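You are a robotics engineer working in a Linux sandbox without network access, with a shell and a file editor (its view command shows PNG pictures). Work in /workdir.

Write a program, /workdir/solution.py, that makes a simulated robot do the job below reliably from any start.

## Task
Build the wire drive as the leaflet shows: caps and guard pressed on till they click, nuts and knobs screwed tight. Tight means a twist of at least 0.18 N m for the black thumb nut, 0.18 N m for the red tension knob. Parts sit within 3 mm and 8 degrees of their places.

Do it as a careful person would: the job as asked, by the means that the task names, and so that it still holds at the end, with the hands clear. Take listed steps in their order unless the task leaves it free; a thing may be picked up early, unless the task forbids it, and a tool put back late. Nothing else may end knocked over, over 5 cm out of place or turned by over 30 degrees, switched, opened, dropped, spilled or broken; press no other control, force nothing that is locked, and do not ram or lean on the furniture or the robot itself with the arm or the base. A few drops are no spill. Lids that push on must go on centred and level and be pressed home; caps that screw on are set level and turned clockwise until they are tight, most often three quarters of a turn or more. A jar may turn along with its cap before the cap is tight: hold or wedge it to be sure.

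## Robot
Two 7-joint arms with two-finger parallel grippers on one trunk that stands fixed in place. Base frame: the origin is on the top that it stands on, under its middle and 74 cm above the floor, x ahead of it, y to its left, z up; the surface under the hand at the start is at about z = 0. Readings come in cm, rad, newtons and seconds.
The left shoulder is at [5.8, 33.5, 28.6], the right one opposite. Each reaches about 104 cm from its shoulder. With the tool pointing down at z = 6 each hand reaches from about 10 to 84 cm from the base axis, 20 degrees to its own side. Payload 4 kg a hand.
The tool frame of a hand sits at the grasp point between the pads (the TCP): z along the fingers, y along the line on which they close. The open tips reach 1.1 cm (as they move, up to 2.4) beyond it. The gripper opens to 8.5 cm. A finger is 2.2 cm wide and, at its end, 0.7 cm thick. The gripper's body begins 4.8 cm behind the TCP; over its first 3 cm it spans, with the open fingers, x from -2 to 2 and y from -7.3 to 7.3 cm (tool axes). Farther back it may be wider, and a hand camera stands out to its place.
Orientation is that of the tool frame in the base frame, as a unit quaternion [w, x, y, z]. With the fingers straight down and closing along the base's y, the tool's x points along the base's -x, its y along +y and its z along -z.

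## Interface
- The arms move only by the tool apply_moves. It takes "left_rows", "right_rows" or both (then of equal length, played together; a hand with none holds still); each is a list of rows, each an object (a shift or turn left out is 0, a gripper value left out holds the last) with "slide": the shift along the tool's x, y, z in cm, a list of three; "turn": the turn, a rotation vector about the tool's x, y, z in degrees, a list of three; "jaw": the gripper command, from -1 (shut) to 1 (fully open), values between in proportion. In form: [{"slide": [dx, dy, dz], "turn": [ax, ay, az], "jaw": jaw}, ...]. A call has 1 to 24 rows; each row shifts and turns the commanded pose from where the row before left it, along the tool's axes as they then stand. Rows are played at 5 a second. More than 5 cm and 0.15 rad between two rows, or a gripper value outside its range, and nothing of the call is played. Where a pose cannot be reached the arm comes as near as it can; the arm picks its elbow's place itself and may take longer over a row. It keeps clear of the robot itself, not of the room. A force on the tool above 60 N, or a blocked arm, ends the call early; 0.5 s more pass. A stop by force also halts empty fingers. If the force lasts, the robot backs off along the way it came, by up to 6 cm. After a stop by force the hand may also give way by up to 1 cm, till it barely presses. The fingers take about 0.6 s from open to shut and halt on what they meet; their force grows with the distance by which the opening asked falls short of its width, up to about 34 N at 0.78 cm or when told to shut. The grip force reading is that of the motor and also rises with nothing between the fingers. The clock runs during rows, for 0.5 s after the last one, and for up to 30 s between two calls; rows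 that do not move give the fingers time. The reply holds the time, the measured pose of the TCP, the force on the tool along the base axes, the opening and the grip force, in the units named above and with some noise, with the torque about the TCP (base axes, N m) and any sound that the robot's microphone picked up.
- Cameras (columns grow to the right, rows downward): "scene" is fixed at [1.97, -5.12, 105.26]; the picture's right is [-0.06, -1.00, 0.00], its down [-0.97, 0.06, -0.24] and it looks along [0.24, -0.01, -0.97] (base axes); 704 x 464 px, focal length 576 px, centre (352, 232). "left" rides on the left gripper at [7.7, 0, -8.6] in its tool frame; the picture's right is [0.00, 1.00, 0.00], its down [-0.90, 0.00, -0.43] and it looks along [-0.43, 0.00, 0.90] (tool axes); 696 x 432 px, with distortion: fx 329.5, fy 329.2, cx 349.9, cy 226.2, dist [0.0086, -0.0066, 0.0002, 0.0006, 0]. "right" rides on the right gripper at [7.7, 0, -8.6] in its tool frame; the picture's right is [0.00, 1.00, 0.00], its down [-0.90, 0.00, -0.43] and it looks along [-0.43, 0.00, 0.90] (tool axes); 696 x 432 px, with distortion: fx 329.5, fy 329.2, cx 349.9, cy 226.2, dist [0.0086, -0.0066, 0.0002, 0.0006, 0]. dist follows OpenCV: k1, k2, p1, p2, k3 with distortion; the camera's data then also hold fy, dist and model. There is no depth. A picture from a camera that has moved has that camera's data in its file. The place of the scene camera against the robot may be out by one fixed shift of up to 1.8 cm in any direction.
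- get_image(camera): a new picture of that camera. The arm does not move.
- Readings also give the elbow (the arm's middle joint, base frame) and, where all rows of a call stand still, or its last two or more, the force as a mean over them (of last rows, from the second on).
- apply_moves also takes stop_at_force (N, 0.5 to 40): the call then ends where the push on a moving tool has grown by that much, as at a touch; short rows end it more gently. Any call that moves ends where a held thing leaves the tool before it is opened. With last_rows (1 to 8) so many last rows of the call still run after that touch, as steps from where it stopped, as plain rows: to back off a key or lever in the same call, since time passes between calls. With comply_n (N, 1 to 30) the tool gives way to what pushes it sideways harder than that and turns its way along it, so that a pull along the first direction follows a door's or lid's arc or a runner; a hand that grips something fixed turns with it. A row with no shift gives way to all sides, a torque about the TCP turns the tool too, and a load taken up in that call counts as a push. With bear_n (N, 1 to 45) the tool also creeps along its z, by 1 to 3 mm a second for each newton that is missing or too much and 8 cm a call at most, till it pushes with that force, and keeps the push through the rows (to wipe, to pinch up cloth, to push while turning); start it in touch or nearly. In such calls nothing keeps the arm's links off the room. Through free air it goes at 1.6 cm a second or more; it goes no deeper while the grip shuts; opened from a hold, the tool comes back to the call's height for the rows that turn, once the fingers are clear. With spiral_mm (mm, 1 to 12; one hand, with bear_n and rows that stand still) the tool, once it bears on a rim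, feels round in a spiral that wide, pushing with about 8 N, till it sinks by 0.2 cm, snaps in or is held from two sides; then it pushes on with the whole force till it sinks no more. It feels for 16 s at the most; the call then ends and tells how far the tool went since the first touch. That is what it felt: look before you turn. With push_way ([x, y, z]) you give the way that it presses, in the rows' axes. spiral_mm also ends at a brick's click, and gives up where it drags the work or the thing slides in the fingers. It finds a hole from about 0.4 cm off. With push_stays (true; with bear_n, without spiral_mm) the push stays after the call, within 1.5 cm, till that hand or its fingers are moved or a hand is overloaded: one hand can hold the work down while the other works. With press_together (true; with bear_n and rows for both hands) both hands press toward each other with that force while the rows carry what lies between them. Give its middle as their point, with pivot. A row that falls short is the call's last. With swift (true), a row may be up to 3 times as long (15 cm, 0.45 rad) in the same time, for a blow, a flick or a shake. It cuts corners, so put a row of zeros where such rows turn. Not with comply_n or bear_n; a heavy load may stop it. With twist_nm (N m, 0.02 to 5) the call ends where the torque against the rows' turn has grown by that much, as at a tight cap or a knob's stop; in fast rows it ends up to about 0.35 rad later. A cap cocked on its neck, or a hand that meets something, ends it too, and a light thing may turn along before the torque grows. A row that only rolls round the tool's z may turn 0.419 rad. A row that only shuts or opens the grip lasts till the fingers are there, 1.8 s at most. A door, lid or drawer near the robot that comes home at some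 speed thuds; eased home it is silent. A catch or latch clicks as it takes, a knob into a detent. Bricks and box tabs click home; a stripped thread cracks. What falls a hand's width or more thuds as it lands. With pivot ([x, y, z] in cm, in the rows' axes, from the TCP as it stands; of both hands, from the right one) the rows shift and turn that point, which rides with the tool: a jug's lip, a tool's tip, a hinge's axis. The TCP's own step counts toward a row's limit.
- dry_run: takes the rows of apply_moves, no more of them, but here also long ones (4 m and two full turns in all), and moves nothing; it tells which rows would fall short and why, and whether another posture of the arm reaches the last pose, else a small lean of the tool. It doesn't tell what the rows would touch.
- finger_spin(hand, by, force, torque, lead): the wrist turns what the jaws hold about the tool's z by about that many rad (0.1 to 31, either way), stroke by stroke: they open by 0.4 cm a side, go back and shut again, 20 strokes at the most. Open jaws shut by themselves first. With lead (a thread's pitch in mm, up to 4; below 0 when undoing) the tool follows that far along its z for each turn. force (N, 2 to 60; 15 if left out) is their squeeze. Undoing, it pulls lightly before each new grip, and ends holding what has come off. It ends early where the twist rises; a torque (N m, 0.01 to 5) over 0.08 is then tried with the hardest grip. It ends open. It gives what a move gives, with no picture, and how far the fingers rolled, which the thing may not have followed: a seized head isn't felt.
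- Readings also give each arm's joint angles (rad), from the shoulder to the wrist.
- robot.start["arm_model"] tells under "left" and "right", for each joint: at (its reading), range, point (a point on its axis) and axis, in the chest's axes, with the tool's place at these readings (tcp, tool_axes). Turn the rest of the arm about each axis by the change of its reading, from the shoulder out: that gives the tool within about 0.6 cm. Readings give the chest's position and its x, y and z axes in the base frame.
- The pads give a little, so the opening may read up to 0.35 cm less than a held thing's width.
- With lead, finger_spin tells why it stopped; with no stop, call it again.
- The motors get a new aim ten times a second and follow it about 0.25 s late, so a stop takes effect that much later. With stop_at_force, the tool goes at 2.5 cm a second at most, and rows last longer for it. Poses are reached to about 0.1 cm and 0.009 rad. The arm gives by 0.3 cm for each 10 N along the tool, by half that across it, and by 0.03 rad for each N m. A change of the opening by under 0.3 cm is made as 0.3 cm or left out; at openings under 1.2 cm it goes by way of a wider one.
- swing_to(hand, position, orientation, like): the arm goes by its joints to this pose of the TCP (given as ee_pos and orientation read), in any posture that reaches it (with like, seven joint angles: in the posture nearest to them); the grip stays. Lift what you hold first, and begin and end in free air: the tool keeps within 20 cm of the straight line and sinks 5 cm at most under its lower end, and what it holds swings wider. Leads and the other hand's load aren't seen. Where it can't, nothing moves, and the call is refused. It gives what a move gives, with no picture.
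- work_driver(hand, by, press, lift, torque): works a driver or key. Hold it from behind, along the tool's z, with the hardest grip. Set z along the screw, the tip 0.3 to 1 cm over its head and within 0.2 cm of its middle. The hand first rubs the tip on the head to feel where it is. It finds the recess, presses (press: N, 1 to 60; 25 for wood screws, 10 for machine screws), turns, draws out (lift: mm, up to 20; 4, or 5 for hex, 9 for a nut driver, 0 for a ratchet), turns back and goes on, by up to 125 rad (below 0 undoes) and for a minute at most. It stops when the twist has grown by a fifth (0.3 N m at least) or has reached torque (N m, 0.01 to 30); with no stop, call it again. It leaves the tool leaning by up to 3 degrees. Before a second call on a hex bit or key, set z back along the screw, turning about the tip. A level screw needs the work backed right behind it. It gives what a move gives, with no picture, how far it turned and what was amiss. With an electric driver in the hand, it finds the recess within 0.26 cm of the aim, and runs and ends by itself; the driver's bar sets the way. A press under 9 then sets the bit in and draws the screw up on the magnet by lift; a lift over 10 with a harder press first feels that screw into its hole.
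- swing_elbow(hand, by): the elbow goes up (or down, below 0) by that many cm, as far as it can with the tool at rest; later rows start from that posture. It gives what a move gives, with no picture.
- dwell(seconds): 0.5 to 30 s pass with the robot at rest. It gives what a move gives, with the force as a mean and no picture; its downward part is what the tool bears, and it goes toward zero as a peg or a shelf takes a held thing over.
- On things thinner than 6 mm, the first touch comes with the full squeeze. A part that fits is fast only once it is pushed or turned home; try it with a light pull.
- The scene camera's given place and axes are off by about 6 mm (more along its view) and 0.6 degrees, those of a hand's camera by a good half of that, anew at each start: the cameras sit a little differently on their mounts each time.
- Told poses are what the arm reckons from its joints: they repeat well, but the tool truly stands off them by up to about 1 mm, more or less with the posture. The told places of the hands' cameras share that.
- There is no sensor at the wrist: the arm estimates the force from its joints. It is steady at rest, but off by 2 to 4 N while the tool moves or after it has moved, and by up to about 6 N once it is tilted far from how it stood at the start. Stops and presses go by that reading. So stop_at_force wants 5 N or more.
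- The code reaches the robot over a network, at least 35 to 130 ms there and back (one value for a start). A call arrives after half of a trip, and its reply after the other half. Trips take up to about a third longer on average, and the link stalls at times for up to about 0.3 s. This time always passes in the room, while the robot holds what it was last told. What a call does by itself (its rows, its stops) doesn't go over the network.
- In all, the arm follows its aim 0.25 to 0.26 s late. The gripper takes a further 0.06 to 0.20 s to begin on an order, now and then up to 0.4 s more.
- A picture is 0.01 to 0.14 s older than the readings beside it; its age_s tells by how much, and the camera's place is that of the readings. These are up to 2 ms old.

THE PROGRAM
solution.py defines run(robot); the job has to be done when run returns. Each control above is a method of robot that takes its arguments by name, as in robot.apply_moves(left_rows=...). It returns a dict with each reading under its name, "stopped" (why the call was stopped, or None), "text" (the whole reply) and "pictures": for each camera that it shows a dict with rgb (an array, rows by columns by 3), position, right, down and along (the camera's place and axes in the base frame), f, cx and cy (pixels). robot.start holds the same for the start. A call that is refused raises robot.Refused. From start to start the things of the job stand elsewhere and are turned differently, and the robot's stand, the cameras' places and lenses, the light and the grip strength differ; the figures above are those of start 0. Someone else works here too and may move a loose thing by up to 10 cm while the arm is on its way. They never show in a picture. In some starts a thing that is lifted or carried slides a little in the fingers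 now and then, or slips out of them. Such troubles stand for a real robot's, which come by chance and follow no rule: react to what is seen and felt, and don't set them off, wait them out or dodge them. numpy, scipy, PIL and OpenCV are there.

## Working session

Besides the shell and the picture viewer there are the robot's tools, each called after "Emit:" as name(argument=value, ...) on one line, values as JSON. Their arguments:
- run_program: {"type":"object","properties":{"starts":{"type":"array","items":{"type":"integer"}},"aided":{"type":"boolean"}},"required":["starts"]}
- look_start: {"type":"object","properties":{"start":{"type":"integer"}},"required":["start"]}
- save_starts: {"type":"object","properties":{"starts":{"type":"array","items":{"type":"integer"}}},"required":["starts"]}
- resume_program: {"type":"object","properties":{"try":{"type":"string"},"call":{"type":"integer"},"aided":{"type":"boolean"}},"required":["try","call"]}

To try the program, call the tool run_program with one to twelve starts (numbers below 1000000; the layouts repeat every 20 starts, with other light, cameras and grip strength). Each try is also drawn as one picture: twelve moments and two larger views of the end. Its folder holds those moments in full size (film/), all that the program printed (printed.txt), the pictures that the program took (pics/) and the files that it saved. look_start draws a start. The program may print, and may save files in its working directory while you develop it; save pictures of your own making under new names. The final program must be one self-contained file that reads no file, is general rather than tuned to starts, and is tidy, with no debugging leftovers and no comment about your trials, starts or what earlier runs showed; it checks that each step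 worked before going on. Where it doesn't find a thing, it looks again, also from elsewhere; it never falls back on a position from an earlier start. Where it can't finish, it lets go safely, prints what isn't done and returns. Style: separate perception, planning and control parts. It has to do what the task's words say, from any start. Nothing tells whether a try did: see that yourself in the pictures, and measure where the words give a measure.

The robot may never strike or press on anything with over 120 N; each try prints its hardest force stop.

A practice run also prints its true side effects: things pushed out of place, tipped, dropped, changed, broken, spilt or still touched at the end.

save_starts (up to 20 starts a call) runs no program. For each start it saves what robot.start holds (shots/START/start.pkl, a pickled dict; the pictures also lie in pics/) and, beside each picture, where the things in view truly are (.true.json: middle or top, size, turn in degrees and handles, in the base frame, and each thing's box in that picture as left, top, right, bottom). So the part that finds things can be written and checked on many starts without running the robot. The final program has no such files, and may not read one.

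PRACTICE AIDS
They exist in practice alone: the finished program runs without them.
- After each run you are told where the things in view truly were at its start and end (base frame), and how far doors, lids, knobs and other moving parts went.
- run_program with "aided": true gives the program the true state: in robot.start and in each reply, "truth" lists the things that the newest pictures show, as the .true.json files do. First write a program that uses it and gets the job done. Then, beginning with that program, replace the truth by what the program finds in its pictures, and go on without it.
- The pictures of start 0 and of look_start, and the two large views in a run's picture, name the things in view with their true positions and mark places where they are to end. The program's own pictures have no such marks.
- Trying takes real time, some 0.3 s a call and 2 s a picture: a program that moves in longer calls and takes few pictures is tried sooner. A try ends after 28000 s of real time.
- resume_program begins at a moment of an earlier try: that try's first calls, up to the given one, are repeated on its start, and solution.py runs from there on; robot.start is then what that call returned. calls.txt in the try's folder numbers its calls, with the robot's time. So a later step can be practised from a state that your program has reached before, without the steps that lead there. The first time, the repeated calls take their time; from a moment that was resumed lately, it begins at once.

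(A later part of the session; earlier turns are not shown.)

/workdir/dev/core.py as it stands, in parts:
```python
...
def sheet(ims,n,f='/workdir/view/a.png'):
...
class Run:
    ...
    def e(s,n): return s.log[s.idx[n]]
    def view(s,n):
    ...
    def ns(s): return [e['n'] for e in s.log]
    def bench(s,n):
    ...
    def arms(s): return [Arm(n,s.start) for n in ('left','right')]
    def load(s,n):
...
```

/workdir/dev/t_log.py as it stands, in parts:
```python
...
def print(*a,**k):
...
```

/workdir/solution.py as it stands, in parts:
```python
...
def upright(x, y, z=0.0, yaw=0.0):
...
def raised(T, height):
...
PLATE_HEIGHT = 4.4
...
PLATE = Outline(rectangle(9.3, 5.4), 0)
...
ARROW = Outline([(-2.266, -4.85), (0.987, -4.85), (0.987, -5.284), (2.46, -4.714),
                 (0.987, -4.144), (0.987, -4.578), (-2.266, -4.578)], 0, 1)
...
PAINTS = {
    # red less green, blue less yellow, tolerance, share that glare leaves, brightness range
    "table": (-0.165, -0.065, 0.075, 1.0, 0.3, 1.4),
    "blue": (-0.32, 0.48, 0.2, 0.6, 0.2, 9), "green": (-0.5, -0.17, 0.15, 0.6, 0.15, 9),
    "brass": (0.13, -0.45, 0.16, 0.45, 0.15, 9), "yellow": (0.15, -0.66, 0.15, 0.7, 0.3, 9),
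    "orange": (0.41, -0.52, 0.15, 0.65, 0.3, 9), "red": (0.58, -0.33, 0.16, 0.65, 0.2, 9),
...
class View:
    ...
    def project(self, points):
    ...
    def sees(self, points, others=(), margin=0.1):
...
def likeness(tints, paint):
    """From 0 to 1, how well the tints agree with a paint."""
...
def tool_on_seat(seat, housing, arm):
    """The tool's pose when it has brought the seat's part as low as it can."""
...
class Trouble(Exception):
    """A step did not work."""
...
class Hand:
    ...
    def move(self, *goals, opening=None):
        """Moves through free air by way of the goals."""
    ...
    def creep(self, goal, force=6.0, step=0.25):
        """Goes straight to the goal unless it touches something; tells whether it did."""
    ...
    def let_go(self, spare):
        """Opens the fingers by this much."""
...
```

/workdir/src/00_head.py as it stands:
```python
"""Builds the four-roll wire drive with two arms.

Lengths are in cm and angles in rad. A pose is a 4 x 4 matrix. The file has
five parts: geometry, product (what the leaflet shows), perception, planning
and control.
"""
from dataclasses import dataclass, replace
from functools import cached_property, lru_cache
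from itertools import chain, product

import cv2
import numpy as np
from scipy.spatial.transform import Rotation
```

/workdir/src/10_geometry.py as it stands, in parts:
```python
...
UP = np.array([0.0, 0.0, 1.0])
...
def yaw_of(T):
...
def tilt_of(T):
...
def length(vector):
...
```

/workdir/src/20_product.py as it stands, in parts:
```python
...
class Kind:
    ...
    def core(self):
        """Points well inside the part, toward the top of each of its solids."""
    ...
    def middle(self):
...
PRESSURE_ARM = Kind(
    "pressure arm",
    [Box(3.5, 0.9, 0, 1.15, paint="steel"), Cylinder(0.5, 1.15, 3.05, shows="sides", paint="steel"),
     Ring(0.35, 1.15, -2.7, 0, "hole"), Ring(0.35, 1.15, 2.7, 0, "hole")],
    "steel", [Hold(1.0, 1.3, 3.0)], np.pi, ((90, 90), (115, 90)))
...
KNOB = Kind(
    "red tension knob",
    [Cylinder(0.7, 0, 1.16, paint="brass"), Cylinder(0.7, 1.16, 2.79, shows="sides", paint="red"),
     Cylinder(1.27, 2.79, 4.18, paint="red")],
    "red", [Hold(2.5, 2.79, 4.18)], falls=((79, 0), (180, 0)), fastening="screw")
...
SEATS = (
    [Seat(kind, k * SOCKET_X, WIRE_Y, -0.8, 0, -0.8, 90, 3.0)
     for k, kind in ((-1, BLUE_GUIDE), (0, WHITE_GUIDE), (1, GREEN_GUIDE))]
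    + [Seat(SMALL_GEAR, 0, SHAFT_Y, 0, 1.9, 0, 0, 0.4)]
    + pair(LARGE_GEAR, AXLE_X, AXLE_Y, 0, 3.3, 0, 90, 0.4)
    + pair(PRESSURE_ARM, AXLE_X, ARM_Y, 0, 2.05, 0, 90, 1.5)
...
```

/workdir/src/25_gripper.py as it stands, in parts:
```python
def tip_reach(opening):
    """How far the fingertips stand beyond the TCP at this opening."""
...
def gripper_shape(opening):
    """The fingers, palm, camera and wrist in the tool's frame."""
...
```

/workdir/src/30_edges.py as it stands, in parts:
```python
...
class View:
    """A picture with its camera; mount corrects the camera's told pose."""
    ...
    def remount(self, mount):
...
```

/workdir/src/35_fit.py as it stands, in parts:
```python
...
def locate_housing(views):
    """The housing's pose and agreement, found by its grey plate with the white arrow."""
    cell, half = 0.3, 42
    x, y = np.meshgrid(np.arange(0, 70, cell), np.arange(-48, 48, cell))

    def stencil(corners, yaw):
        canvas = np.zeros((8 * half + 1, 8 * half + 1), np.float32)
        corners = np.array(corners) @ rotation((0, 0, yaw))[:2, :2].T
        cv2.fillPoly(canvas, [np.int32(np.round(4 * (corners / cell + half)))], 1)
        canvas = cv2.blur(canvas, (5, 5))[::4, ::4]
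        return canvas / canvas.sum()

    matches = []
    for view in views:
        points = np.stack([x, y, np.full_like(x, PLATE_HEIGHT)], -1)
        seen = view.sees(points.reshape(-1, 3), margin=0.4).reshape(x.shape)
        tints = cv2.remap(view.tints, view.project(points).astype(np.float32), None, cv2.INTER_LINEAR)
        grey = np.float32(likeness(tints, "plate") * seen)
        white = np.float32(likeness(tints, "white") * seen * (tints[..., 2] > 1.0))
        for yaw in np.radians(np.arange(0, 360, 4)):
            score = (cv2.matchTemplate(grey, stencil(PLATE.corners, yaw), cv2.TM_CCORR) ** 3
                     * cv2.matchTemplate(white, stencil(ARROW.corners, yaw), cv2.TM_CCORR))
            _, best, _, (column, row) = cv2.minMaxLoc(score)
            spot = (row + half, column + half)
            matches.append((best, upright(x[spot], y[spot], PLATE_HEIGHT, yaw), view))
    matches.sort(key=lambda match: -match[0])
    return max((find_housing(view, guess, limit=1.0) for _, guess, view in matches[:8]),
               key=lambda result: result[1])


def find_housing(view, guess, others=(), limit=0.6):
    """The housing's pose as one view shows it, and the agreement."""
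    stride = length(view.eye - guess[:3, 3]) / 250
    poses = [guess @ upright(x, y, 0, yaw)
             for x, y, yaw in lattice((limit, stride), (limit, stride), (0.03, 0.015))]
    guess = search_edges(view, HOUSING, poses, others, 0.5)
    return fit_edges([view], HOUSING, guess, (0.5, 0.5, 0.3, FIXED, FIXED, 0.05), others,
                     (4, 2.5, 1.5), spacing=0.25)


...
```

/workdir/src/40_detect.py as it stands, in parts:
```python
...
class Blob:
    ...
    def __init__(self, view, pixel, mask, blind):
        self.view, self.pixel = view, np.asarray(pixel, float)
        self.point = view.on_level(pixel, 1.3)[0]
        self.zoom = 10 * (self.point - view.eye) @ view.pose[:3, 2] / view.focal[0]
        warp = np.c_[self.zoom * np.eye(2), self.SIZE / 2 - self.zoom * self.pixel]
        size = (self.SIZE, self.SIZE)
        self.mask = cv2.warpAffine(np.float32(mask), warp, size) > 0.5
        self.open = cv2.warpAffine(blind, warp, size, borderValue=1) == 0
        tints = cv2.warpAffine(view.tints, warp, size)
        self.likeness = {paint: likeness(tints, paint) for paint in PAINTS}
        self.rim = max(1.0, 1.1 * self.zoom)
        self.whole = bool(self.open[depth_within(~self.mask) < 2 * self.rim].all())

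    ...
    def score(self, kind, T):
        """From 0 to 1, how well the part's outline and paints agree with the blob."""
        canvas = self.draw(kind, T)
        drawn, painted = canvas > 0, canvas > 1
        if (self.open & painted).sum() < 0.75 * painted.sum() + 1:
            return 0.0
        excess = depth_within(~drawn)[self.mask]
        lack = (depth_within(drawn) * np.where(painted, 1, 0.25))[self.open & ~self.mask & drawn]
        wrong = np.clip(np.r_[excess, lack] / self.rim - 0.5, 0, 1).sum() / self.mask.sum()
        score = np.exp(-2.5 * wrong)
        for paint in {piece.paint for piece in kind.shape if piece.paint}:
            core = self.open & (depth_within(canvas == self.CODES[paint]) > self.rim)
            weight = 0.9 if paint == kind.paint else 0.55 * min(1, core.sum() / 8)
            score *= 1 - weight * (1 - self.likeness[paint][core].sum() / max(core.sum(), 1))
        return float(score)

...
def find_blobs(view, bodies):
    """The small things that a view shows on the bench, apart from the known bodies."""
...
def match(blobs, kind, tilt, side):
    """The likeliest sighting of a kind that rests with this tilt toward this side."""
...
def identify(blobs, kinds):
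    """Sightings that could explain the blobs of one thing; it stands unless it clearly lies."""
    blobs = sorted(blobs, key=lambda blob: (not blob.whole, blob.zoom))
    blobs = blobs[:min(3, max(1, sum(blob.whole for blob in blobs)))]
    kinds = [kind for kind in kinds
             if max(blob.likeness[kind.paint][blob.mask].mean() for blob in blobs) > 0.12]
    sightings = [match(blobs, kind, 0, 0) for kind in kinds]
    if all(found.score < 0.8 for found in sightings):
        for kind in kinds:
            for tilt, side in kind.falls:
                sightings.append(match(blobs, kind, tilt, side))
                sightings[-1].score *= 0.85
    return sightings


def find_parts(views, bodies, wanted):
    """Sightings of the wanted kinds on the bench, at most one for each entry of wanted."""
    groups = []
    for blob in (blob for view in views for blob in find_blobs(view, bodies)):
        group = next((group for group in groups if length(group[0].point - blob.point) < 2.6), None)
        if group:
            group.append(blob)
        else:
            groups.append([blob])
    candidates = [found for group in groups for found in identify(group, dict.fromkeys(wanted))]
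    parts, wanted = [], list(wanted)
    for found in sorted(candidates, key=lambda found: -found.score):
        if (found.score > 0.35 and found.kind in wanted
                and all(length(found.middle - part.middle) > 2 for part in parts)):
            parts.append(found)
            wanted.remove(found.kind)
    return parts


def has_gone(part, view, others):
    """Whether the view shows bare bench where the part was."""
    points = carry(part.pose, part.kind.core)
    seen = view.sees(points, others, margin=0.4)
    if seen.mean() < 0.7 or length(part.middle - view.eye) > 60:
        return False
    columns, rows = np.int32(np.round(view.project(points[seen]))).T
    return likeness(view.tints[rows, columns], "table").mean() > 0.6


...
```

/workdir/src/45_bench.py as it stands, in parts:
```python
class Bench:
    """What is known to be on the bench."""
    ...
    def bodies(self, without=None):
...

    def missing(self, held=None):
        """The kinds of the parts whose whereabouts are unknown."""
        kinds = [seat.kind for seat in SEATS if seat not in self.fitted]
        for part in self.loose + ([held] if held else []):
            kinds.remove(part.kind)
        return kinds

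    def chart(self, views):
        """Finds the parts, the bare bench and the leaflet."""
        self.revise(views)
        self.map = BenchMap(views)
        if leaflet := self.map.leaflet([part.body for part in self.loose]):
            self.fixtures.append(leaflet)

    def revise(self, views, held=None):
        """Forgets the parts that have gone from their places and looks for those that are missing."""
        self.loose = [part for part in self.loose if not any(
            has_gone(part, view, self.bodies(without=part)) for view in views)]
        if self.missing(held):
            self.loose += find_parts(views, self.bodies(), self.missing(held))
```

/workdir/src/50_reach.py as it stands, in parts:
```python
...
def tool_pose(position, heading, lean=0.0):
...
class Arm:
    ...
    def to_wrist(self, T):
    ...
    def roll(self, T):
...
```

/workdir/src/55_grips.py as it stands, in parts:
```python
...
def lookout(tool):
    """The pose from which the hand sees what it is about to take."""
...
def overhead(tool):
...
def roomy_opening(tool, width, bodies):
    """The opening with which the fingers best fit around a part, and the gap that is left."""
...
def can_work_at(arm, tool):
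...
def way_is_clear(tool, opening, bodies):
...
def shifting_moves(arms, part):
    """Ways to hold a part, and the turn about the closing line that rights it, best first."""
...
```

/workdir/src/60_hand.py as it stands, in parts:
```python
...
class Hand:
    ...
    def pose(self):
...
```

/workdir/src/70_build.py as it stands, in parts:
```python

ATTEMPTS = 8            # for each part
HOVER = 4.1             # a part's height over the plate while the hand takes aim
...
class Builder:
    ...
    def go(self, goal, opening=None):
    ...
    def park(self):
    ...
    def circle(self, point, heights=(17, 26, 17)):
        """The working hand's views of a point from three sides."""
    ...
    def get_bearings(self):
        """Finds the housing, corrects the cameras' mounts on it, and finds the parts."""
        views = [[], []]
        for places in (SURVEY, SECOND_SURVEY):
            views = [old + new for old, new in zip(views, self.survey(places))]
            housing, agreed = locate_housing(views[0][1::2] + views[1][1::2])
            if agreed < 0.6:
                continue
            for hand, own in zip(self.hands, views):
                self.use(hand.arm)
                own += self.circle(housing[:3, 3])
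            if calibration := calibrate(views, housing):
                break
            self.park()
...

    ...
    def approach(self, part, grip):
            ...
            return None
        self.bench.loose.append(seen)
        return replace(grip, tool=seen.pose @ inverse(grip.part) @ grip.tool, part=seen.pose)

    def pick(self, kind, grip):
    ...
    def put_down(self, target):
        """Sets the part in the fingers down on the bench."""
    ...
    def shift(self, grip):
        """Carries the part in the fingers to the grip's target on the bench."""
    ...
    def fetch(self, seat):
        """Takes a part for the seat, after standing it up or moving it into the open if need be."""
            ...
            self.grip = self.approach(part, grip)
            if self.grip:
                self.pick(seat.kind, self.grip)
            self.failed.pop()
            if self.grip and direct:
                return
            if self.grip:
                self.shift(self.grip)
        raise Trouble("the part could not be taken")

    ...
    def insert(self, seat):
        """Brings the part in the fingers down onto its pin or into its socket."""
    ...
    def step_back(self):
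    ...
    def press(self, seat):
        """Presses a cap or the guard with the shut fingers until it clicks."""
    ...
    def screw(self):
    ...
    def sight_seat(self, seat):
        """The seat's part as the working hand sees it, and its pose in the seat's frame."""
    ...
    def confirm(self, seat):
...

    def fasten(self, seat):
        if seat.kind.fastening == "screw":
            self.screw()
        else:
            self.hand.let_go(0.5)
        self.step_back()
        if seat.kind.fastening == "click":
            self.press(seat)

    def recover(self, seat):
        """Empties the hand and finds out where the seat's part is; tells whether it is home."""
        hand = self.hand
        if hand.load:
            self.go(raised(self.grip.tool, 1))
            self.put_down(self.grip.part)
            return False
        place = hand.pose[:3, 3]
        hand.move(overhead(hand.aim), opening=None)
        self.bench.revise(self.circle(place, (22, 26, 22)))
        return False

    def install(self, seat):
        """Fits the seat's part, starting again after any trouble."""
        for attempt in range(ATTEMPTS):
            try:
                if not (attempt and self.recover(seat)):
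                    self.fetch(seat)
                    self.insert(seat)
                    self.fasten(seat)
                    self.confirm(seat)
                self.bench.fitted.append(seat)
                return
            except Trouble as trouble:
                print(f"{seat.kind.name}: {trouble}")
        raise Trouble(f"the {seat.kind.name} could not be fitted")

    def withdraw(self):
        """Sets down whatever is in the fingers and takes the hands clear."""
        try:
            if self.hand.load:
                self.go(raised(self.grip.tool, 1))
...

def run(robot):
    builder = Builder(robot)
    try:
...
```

View /workdir/view/a.png

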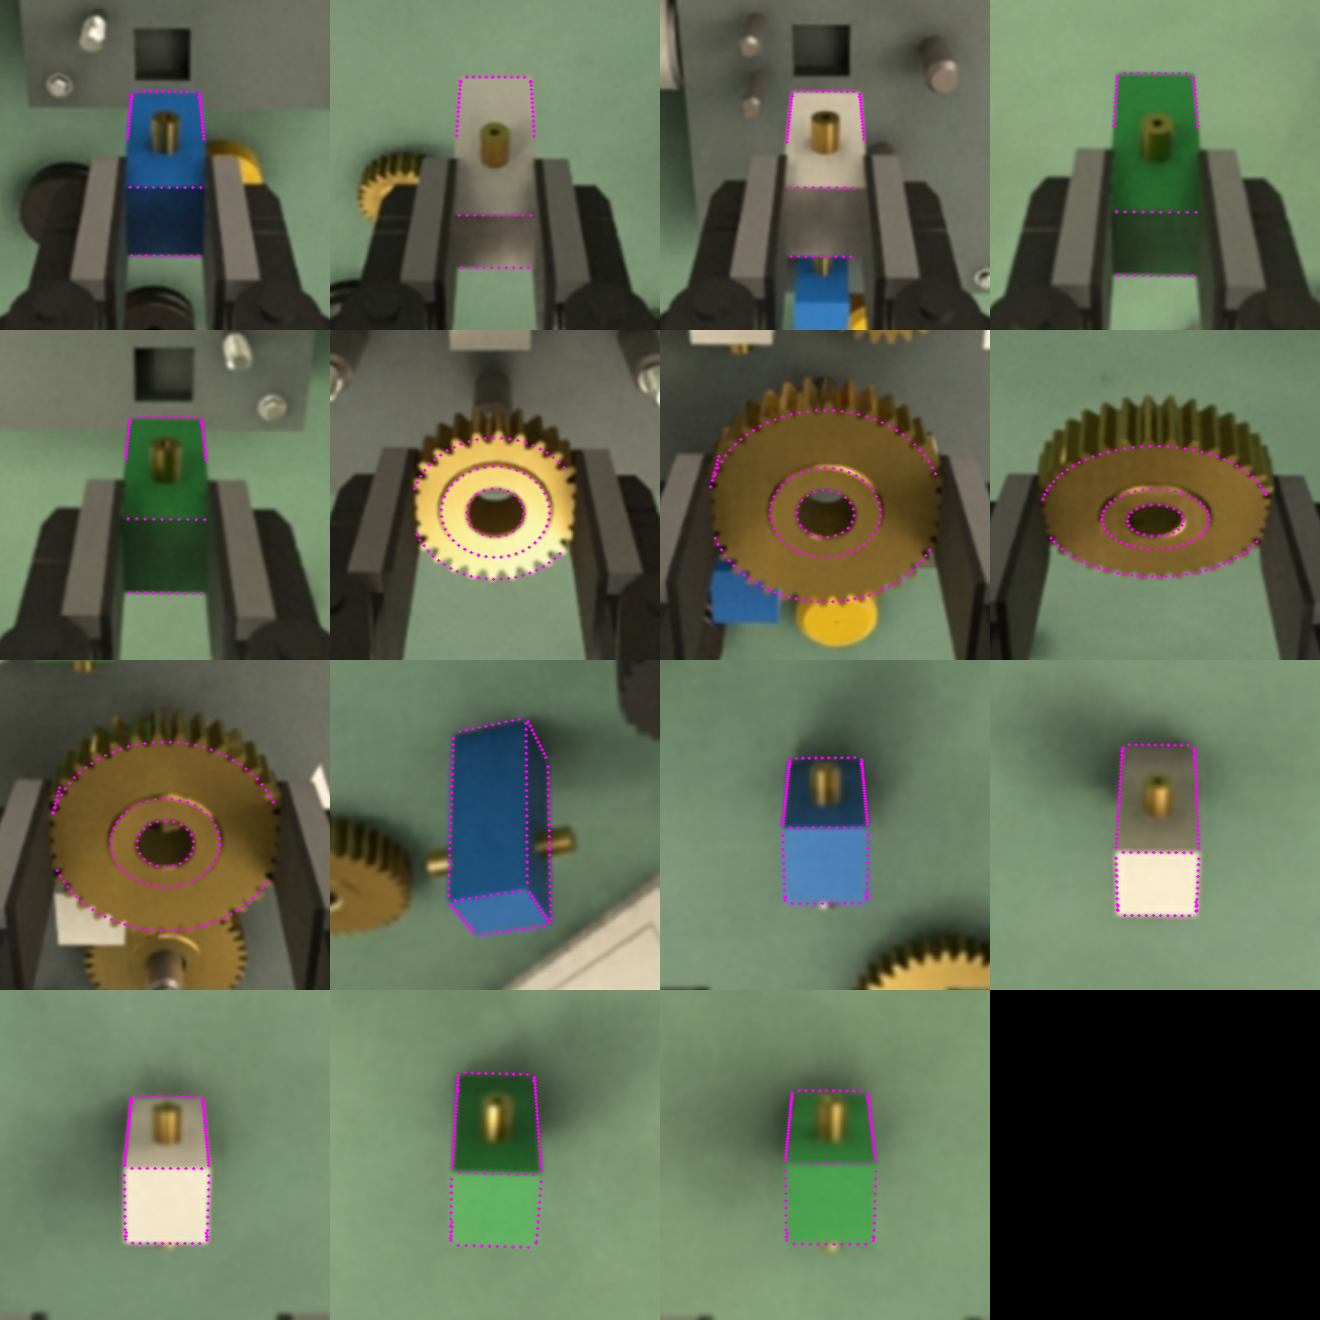

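```bash
cd /workdir; cat > dev/w2.py <<'EOF'
exec(open('/workdir/dev/core.py').read())
R=Run('018_start1'); n=[n for n in R.ns() if R.e(n)['fitted']==6][0]; B=R.bench(n); A=R.arms()
print(B.fixtures[-1][0],B.fixtures[-1][1][:3,3])
for p in B.loose:
    if p.kind is PRESSURE_ARM and p.middle[0]>50:
        seat=SEATS[6]; pos=p.pose[:3,3]+UP*(seat.tips+tip_reach(1))
        for t in (0,np.pi):
            T=tool_pose(pos,yaw_of(p.pose)+np.pi+t); print(np.degrees(A[1].roll(T)),length(A[1].to_wrist(T)),can_work_at(A[1],T),roomy_opening(T,1,B.bodies(p)),way_is_clear(T,2.6,B.bodies(p)))
n=[n for n in R.ns() if R.e(n)['fitted']==16][-1]; B=R.bench(n)
for p in B.loose:
  if p.kind is KNOB:
    print(p.middle,p.pose[:3,2])
    for arm,hold,axes,ll in shifting_moves(A,p):
        lean=np.degrees(np.arctan2(axes[2,0],-axes[2,2])); T=pose(p.middle+2*UP,axes)
        if abs(lean-np.degrees(ll))>1: print(arm.name,round(lean),round(np.degrees(ll)),'roll',round(np.degrees(arm.roll(T))),'dist',[round(length(arm.to_wrist(x))) for x in (T,lookout(T),overhead(T))],can_work_at(arm,T))
EOF
python3 dev/w2.py
```

```text
[Box(half_x=19, half_y=np.float64(21.222411450593963), low=-25, high=0, x=19, y=0, shows='top sides foot', paint='')] [52.555 -4.415  0.   ]
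-137.48481322003684 48.24930511758046 False (2.6, 1.8) True
42.51518677996315 48.24930511758046 True (1.6, -0.6275940314669994) False
[ 44.666 -41.756   1.096] [-0.976  0.109  0.191]
right 45 -34 roll 14 dist [18, 14, 20] False
right -35 44 roll -169 dist [22, 20, 26] False
right -30 49 roll -170 dist [24, 23, 28] False
right 50 -29 roll 16 dist [17, 12, 18] False
right 40 -39 roll 13 dist [20, 17, 23] False
right -40 39 roll -167 dist [20, 17, 23] False
right -25 54 roll -171 dist [27, 26, 31] False
right 55 -24 roll 17 dist [17, 10, 16] False
right 35 -44 roll 11 dist [22, 20, 26] False
right -45 34 roll -166 dist [18, 14, 20] False
right -20 59 roll -171 dist [29, 29, 33] False
right 30 -49 roll 10 dist [24, 23, 28] False
right -15 64 roll -172 dist [32, 32, 36] False
[ 32.854 -45.978   1.096] [-0.912 -0.363  0.191]
right 45 -34 roll 94 dist [22, 23, 24] False
right -35 44 roll -96 dist [22, 23, 26] False
right -30 49 roll -102 dist [23, 24, 27] False
right 50 -29 roll 99 dist [23, 24, 23] False
right 40 -39 roll 89 dist [22, 23, 25] False
right -40 39 roll -91 dist [22, 23, 25] False
right -25 54 roll -108 dist [23, 25, 28] False
right 55 -24 roll 103 dist [24, 24, 23] False
right 35 -44 roll 84 dist [22, 23, 26] False
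right -45 34 roll -86 dist [22, 23, 24] False
right -20 59 roll -114 dist [24, 26, 29] False
right 30 -49 roll 78 dist [23, 24, 27] False
right -15 64 roll -119 dist [25, 27, 31] False
```

```bash
cd /workdir; cat > dev/w3.py <<'EOF'
exec(open('/workdir/dev/core.py').read())
import resource,time
def m(t): print(t,resource.getrusage(0).ru_maxrss//1024,round(time.process_time(),1))
m('import')
R=Run('018_start1'); V=[R.view(n) for n in R.ns()[:12]]; m('views')
H,a=locate_housing(V[2:4]); m('locate')
B=Bench(R.start); B.housing=R.log[12]['housing']; B.chart(V); m('chart')
for p in B.loose: print(p.kind.name,p.middle,round(np.degrees(tilt_of(p.pose))),round(p.score,2))
EOF
python3 dev/w3.py; free -m; echo $OMP_NUM_THREADS $OPENBLAS_NUM_THREADS
```

```text
import 79 0.5
views 130 0.7
locate 163 1.9
               total        used        free      shared  buff/cache   available
Mem:            3984         336        3568          13         298        3648
Swap:              0           0           0
Traceback (most recent call last):
  File "/workdir/dev/w3.py", line 7, in <module>
    B=Bench(R.start); B.housing=R.log[12]['housing']; B.chart(V); m('chart')
                                                      ~~~~~~~^^^
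  File "/workdir/src/45_bench.py", line 36, in chart
    self.revise(views)
    ~~~~~~~~~~~^^^^^^^
  File "/workdir/src/45_bench.py", line 46, in revise
    self.loose += find_parts(views, self.bodies(), self.missing(held))
                  ~~~~~~~~~~^^^^^^^^^^^^^^^^^^^^^^^^^^^^^^^^^^^^^^^^^^
  File "/workdir/src/40_detect.py", line 157, in find_parts
    for blob in (blob for view in views for blob in find_blobs(view, bodies)):
                ^^^^^^^^^^^^^^^^^^^^^^^^^^^^^^^^^^^^^^^^^^^^^^^^^^^^^^^^^^^^^
  File "/workdir/src/40_detect.py", line 157, in <genexpr>
    for blob in (blob for view in views for blob in find_blobs(view, bodies)):
                                                    ~~~~~~~~~~^^^^^^^^^^^^^^
  File "/workdir/src/40_detect.py", line 97, in find_blobs
    blind = covered(view, view.blockers, 0.45) | covered(view, bodies, 0.3)
                                                 ~~~~~~~^^^^^^^^^^^^^^^^^^^
  File "/workdir/src/40_detect.py", line 28, in covered
    points = carry(T, points + margin * np.sign(points - points.mean(0)))
  File "/workdir/src/10_geometry.py", line 34, in carry
    return np.asarray(points, float) @ T[:3, :3].T + T[:3, 3]
                                       ~^^^^^^^^
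TypeError: 'NoneType' object is not subscriptable
```

```bash
cd /workdir; head -42 runs/018_start1/trace.txt | cut -c1-110
```

```text
 #1 5s apply l 24  [26.59 30.95 33.87] h7 w8.51 F [1.0, -0.3, 0.8] 
 #2 6s apply l 1  [26.01 29.93 34.04] h0 w8.51 F [0.2, -0.2, 0.7] 
 #3 picture left
 #4 picture right
 #5 9s apply l 7  [50.1  21.98 34.08] h0 w8.51 F [-1.1, -0.7, 0.6] 
 #6 picture left
 #7 picture right
 #8 12s apply l 7  [43.99 45.96 34.06] h0 w8.51 F [-0.1, -1.7, 0.7] 
 #9 picture left
 #10 picture right
 #11 16s apply l 11  [32.   49.97 34.07] h-80 w8.51 F [-0.1, -1.3, 0.5] 
 #12 picture left
 #13 picture right
 #14 20s apply l 15  [58.04 39.97 34.07] h30 w8.51 F [-1.3, -1.1, 0.1] 
 #15 picture left
 #16 picture right
 #17 23s apply l 6  [50.07 19.96 34.09] h70 w8.51 F [0.5, -0.7, 0.7] 
 #18 picture left
 #19 picture right
 #20 27s apply l 14  [29.97 20.   34.06] h-30 w8.51 F [-1.2, -0.4, 0.6] 
 #21 picture left
 #22 picture right
 #23 30s apply l 8  [43.93 45.92 34.08] h0 w8.51 F [-1.0, -0.4, 1.4] 
 #24 picture left
 #25 picture right
 #26 38s apply l 17  [29.56 -7.11 17.14] h23 w8.51 F [0.4, -1.4, 0.3] 
 #27 picture left
 #28 41s apply l 13  [30.35 -4.63 26.07] h-57 w8.51 F [-0.3, -0.9, 0.5] 
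 #29 picture left
 #30 44s apply l 13  [32.85 -4.95 17.01] h-137 w8.51 F [-0.2, -0.4, 0.7] 
 #31 picture left
 #32 49s apply l 21  [44.04 46.04 33.91] h-0 w8.51 F [-0.8, -2.1, 0.3] 
 #33 52s apply r 14  [29.71 -5.24 16.97] h-33 w8.51 F [-1.3, 0.1, 0.5] 
 #34 picture right
 #35 56s apply r 13  [29.98 -7.82 26.01] h46 w8.51 F [-1.5, -0.8, -1.1] 
 #36 picture right
 #37 59s apply r 13  [32.55 -7.93 16.94] h126 w8.51 F [-1.2, 0.2, 0.8] 
 #38 picture right
  revise gone: [] new: ['pressure arm [ 53.81 -34.06   1.52] 0.94', 'gear guard [30.48  8.43  0.69] 0.90', 'wh
== 0 blue wire guide cpu 12
  grip ('blue wire guide*180 [47.33 19.61  2.  ] 0.67', 'left', 'shift', 'open 2.6', 'lean -40')
 #39 71s apply r 19  [ 43.9  -46.12  33.95] h-0 w8.51 F [-0.8, -0.7, -1.4] 
```

```bash
cd /workdir; cat > dev/w3.py <<'EOF'
exec(open('/workdir/dev/core.py').read())
import resource,time
def m(t): print(t,resource.getrusage(0).ru_maxrss//1024,round(time.process_time(),1))
R=Run('018_start1'); V=[R.view(n) for n in R.ns()[:16]]; m('views')
for v in V: v.remount(np.zeros(6))
H0=R.log[22]['housing']; print(H0[:3,3])
for i,v in enumerate(V):
    H,a=locate_housing([v]); print(i,H[:3,3],round(np.degrees(yaw_of(H))),round(a,2),round(find_housing(v,H0,limit=1.2)[1],2))
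for s in range(4):
    log=pickle.load(open(f'runs/006_start{s}/log.pkl','rb'))
    W=[View(e[2],blockers=[(gripper_shape(e[4]),e[3])]) for e in log[:6]]
    print(s,[round(locate_housing([w])[1],2) for w in W])
sheet([cv2.resize(np.uint8(V[i].image[:,:,::-1]),None,fx=.9,fy=.9) for i in (2,3)],2)
EOF
python3 dev/w3.py
```

```text
views 144 0.7
[31.573 -6.041  4.4  ]
0 [30.919 -5.98   4.25 ] -90 0.96 0.96
1 [32.033 -6.352  4.594] -90 0.9 0.89
2 [31.388 -5.734  4.33 ] -93 0.59 0.97
3 [33.931 -6.185  4.559] 90 0.45 0.97
4 [13.768 33.829  4.451] -141 0.23 0.99
5 [32.094 -6.227  4.563] -90 0.97 0.96
6 [12.396 34.483  4.365] -97 0.12 0.0
7 [ 11.32  -33.315   4.258] -16 0.21 0.0
8 [58.228  5.071  4.38 ] 5 0.4 0.93
9 [ 31.606 -13.618   4.551] -95 0.45 0.96
10 [31.369 -6.334  4.252] -90 0.95 0.94
11 [33.229 -6.383  4.655] 88 0.41 0.97
12 [31.075 -5.726  4.122] -90 0.97 0.97
13 [32.057 -6.139  4.726] -90 0.93 0.94
14 [31.595  2.216  4.483] -116 0.3 1.0
15 [32.088 -6.244  4.572] -90 0.97 0.97
0 [0.95, 0.93, 0.94, 0.43, 0.36, 0.98]
1 [0.96, 0.9, 0.55, 0.45, 0.25, 0.98]
2 [0.96, 0.9, 0.42, 0.45, 0.96, 0.3]
3 [0.91, 0.92, 0.93, 0.45, 0.38, 0.96]
```

View /workdir/view/a.png

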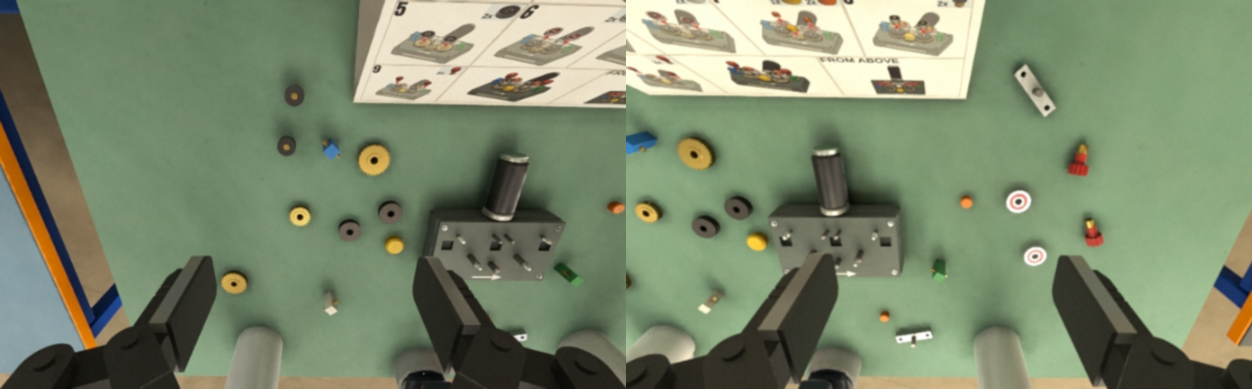

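```bash
cd /workdir; python3 - <<'EOF'
p='src/35_fit.py'; s=open(p).read()
a=s.index('    matches = []\n    for view in views:'); b=s.index('def find_housing(')
s=s[:a]+'''    stencils = [(yaw, stencil(PLATE.corners, yaw), stencil(ARROW.corners, yaw))
                for yaw in np.radians(np.arange(0, 360, 4))]
    points = np.stack([x, y, np.full_like(x, PLATE_HEIGHT)], -1)
    results = []
    for view in views:
        seen = view.sees(points.reshape(-1, 3), margin=0.4).reshape(x.shape)
        tints = cv2.remap(view.tints, np.float32(view.project(points)), None, cv2.INTER_LINEAR)
        grey = np.float32(likeness(tints, "plate") * seen)
        white = np.float32(likeness(tints, "white") * seen * (tints[..., 2] > 1.0))
        matches = []
        for yaw, plate, arrow in stencils:
            score = (cv2.matchTemplate(grey, plate, cv2.TM_CCORR) ** 3
                     * cv2.matchTemplate(white, arrow, cv2.TM_CCORR))
            _, best, _, (column, row) = cv2.minMaxLoc(score)
            matches.append((best, *points[row + half, column + half], yaw))
        results += [find_housing(view, upright(*match[1:]), limit=1.0) for match in sorted(matches)[-3:]]
    return max(results, key=lambda result: result[1])


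'''+s[b:]
open(p,'w').write(s)

p='src/40_detect.py'; s=open(p).read()
a=s.index('def find_parts('); b=s.index('def has_gone(')
s=s[:a]+'''def find_parts(views, bodies, kinds):
    """Rival sightings of these kinds for each unknown thing that the views show on the bench."""
    groups = []
    for blob in (blob for view in views for blob in find_blobs(view, bodies)):
        group = next((group for group in groups if length(group[0].point - blob.point) < 2.6), None)
        if group:
            group.append(blob)
        else:
            groups.append([blob])
    return [found for group in groups for found in identify(group, kinds) if found.score > 0.35]


'''+s[b:]
s=s.replace("sightings[-1].score *= 0.85","sightings[-1].score *= 0.7 if tilt == 180 else 0.85")
s=s.replace('''        self.likeness = {paint: likeness(tints, paint) for paint in PAINTS}
''','''        self.likeness = {paint: np.float16(likeness(tints, paint)) for paint in PAINTS}
''')
s=s.replace("self.likeness[paint][core].sum() /","self.likeness[paint][core].sum(dtype=float) /")
open(p,'w').write(s)

p='src/45_bench.py'; s=open(p).read()
a=s.index('    def missing('); b=s.index('    def chart(')
s=s[:a]+'''    def unfitted(self, held=None):
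        """How many parts of each kind have to be somewhere on the bench."""
        return (Counter(seat.kind for seat in SEATS if seat not in self.fitted)
                - Counter([held.kind] if held else []))

    def missing(self, held=None):
        return self.unfitted(held) - Counter(part.kind for part in self.loose)

'''+s[b:]
a=s.index('        if self.missing(held):')
s=s[:a]+'''        if not self.missing(held):
            return
        wanted = self.unfitted(held)
        rivals = self.loose + find_parts(views, self.bodies(), list(wanted))
        self.loose = []
        for found in sorted(rivals, key=lambda found: -found.score):
            if wanted[found.kind] and all(length(found.middle - part.middle) > 1.6 for part in self.loose):
                self.loose.append(found)
                wanted[found.kind] -= 1
'''
open(p,'w').write(s)
p='src/00_head.py'; s=open(p).read()
s=s.replace('from dataclasses','from collections import Counter\nfrom dataclasses'); open(p,'w').write(s)

p='src/70_build.py'; s=open(p).read()
s=s.replace('''locate_housing(views[0][1::2] + views[1][1::2])
            if agreed < 0.6:''','''locate_housing(views[0] + views[1])
            if agreed < 0.7:''')
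s=s.replace('''            if self.grip:
                self.pick(seat.kind, self.grip)
            self.failed.pop()
            if self.grip and direct:
                return
            if self.grip:
                self.shift(self.grip)
''','''            if self.grip:
                self.pick(seat.kind, self.grip)
                self.failed.pop()
                if direct:
                    return
                self.shift(self.grip)
''')
s=s.replace('''        self.bench.loose.append(seen)
        return replace''','''        self.bench.loose.append(replace(seen, score=1.0))
        return replace''')
a=s.index('    def fasten('); b=s.index('def run(')
s=s[:a]+'''    def fasten(self, seat):
        if seat.kind.fastening == "screw":
            self.screw()
        elif self.hand.load:
            self.hand.let_go(0.5)
        self.step_back()
        if seat.kind.fastening == "click":
            self.press(seat)

    # Putting things right

    def put_back(self):
        self.go(raised(self.grip.tool, 1))
        self.put_down(self.grip.part)

    def return_to_seat(self, seat):
        """Tells whether the part is on its seat, and if so brings the hand back to fasten it."""
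        tool = tool_on_seat(seat, self.bench.housing, self.hand.arm)
        self.go(raised(tool, 5), seat.kind.holds[0].width + 0.8)
        seen, off = self.sight_seat(seat)
        height = seat.z + off[2, 3]
        if seen.score < 0.5:
            return False
        if height > (seat.z if seat.kind.fastening == "loose" else seat.lowest) + 0.2:
            self.bench.loose.append(seen)
            return False
        if seat.kind.fastening == "screw":
            self.hand.creep(raised(tool_on_seat(seat, self.bench.housing, self.hand.arm),
                                   height - seat.lowest))
        return True

    def recover(self, seat):
        """Empties the hand and finds out where the seat's part is; tells whether it is on its seat."""
        hand = self.hand
        if hand.load:
            self.put_back()
            return False
        place = hand.pose[:3, 3]
        if place[2] < 16:
            hand.move(lookout(hand.aim))
        if seat.kind in self.bench.missing():
            self.bench.revise(self.circle(place, (22, 26, 22)))
        return seat.kind in self.bench.missing() and self.return_to_seat(seat)

    def install(self, seat):
        """Fits the seat's part, starting again after any trouble."""
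        for attempt in range(ATTEMPTS):
            try:
                if not (attempt and self.recover(seat)):
                    self.fetch(seat)
                    self.insert(seat)
                self.fasten(seat)
                self.confirm(seat)
                self.bench.fitted.append(seat)
                return
            except Trouble as trouble:
                print(f"{seat.kind.name}: {trouble}")
        raise Trouble(f"the {seat.kind.name} could not be fitted")

    def withdraw(self):
        """Sets down whatever is in the fingers and takes the hands clear."""
        try:
            if self.hand.load:
                self.put_back()
            self.park()
        except Trouble as trouble:
            print(f"withdrawing: {trouble}")


'''+s[b:]
s=s.replace('ATTEMPTS = 8 ','ATTEMPTS = 5 ')
open(p,'w').write(s)
EOF
cat > dev/w3.py <<'EOF'
exec(open('/workdir/dev/core.py').read())
import resource,time
def m(t): print(t,resource.getrusage(0).ru_maxrss//1024,round(time.process_time(),1))
R=Run('018_start1'); ns=R.ns(); V=[R.view(n) for n in ns[:6]+ns[16:22]]; m('views')
H,a=locate_housing(V[:6]); m('locate'); print(H[:3,3],a)
B=Bench(R.start); B.housing=R.log[22]['housing']; B.chart(V); m('chart')
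for p in B.loose: print(p.kind.name,p.middle,round(np.degrees(tilt_of(p.pose))),round(p.score,2))
EOF
python3 dev/w3.py; cat > dev/lint.py <<'EOF'
import ast,sys,builtins
src=open('/workdir/solution.py').read(); t=ast.parse(src)
names=set(dir(builtins))
for n in ast.walk(t):
    if isinstance(n,(ast.FunctionDef,ast.ClassDef)): names.add(n.name)
    elif isinstance(n,ast.Name) and isinstance(n.ctx,ast.Store): names.add(n.id)
    elif isinstance(n,ast.arg): names.add(n.arg)
    elif isinstance(n,ast.alias): names.add((n.asname or n.name).split('.')[0])
    elif isinstance(n,ast.ExceptHandler) and n.name: names.add(n.name)
used=[n.id for n in ast.walk(t) if isinstance(n,ast.Name) and isinstance(n.ctx,ast.Load)]
attrs=[n.attr for n in ast.walk(t) if isinstance(n,ast.Attribute)]
print('undefined',set(used)-names)
defs=[n.name for n in ast.walk(t) if isinstance(n,(ast.FunctionDef,ast.ClassDef))]+[x.id for n in t.body if isinstance(n,ast.Assign) for x in ast.walk(n) if isinstance(x,ast.Name) and isinstance(x.ctx,ast.Store)]
print('unused',[d for d in defs if d not in used and d not in attrs and not d.startswith('__')])
stored={n.attr for n in ast.walk(t) if isinstance(n,ast.Attribute) and isinstance(n.ctx,ast.Store)}|names
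print('self attrs unknown',{n.attr for n in ast.walk(t) if isinstance(n,ast.Attribute) and n.attr not in stored and ast.unparse(n.value) in('self','hand','self.hand','bench','self.bench','seat','kind','seat.kind','grip','self.grip','part','view','arm')})
print('long lines',sum(len(l)>100 for l in src.split('\n')))
EOF
dev/mk.sh; python3 dev/lint.py; dev/mk.sh dev/t_log.py
```

```text
views 130 0.7
locate 176 3.7
[31.621 -5.995  4.446] 0.9782082324455206
chart 223 8.4
pressure arm [ 53.856 -34.062   1.525] 0 0.93
gear guard [30.478  8.397  0.69 ] 0 0.88
large gear [22.127 36.358  0.56 ] 0 0.84
white wire guide [18.814 18.894  2.   ] 0 0.84
large gear [45.4   13.291  0.56 ] 0 0.83
axle cap [ 37.799 -25.886   0.6  ] 0 0.81
small gear [35.85  24.288  0.56 ] 0 0.8
grooved feed roll [33.15  16.093  0.575] 0 0.77
axle cap [ 13.639 -11.203   0.6  ] 0 0.76
pressure roll [ 38.067 -33.672   0.56 ] 0 0.75
grooved feed roll [36.588  9.861  0.575] 0 0.75
black thumb nut [54.356 24.678  1.5  ] 0 0.74
black thumb nut [47.733 25.897  1.5  ] 0 0.73
green wire guide [ 25.77  -21.534   2.   ] 0 0.72
pressure roll [ 28.03  -37.559   0.56 ] 0 0.71
red tension knob [ 32.937 -45.95    1.096] 79 0.69
red tension knob [ 44.733 -41.748   1.096] 79 0.67
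pressure arm [  8.622 -16.752   1.082] 115 0.61
blue wire guide [47.358 19.677  2.   ] 0 0.54
undefined set()
unused ['run', 'KINDS']
self attrs unknown set()
long lines 20
```

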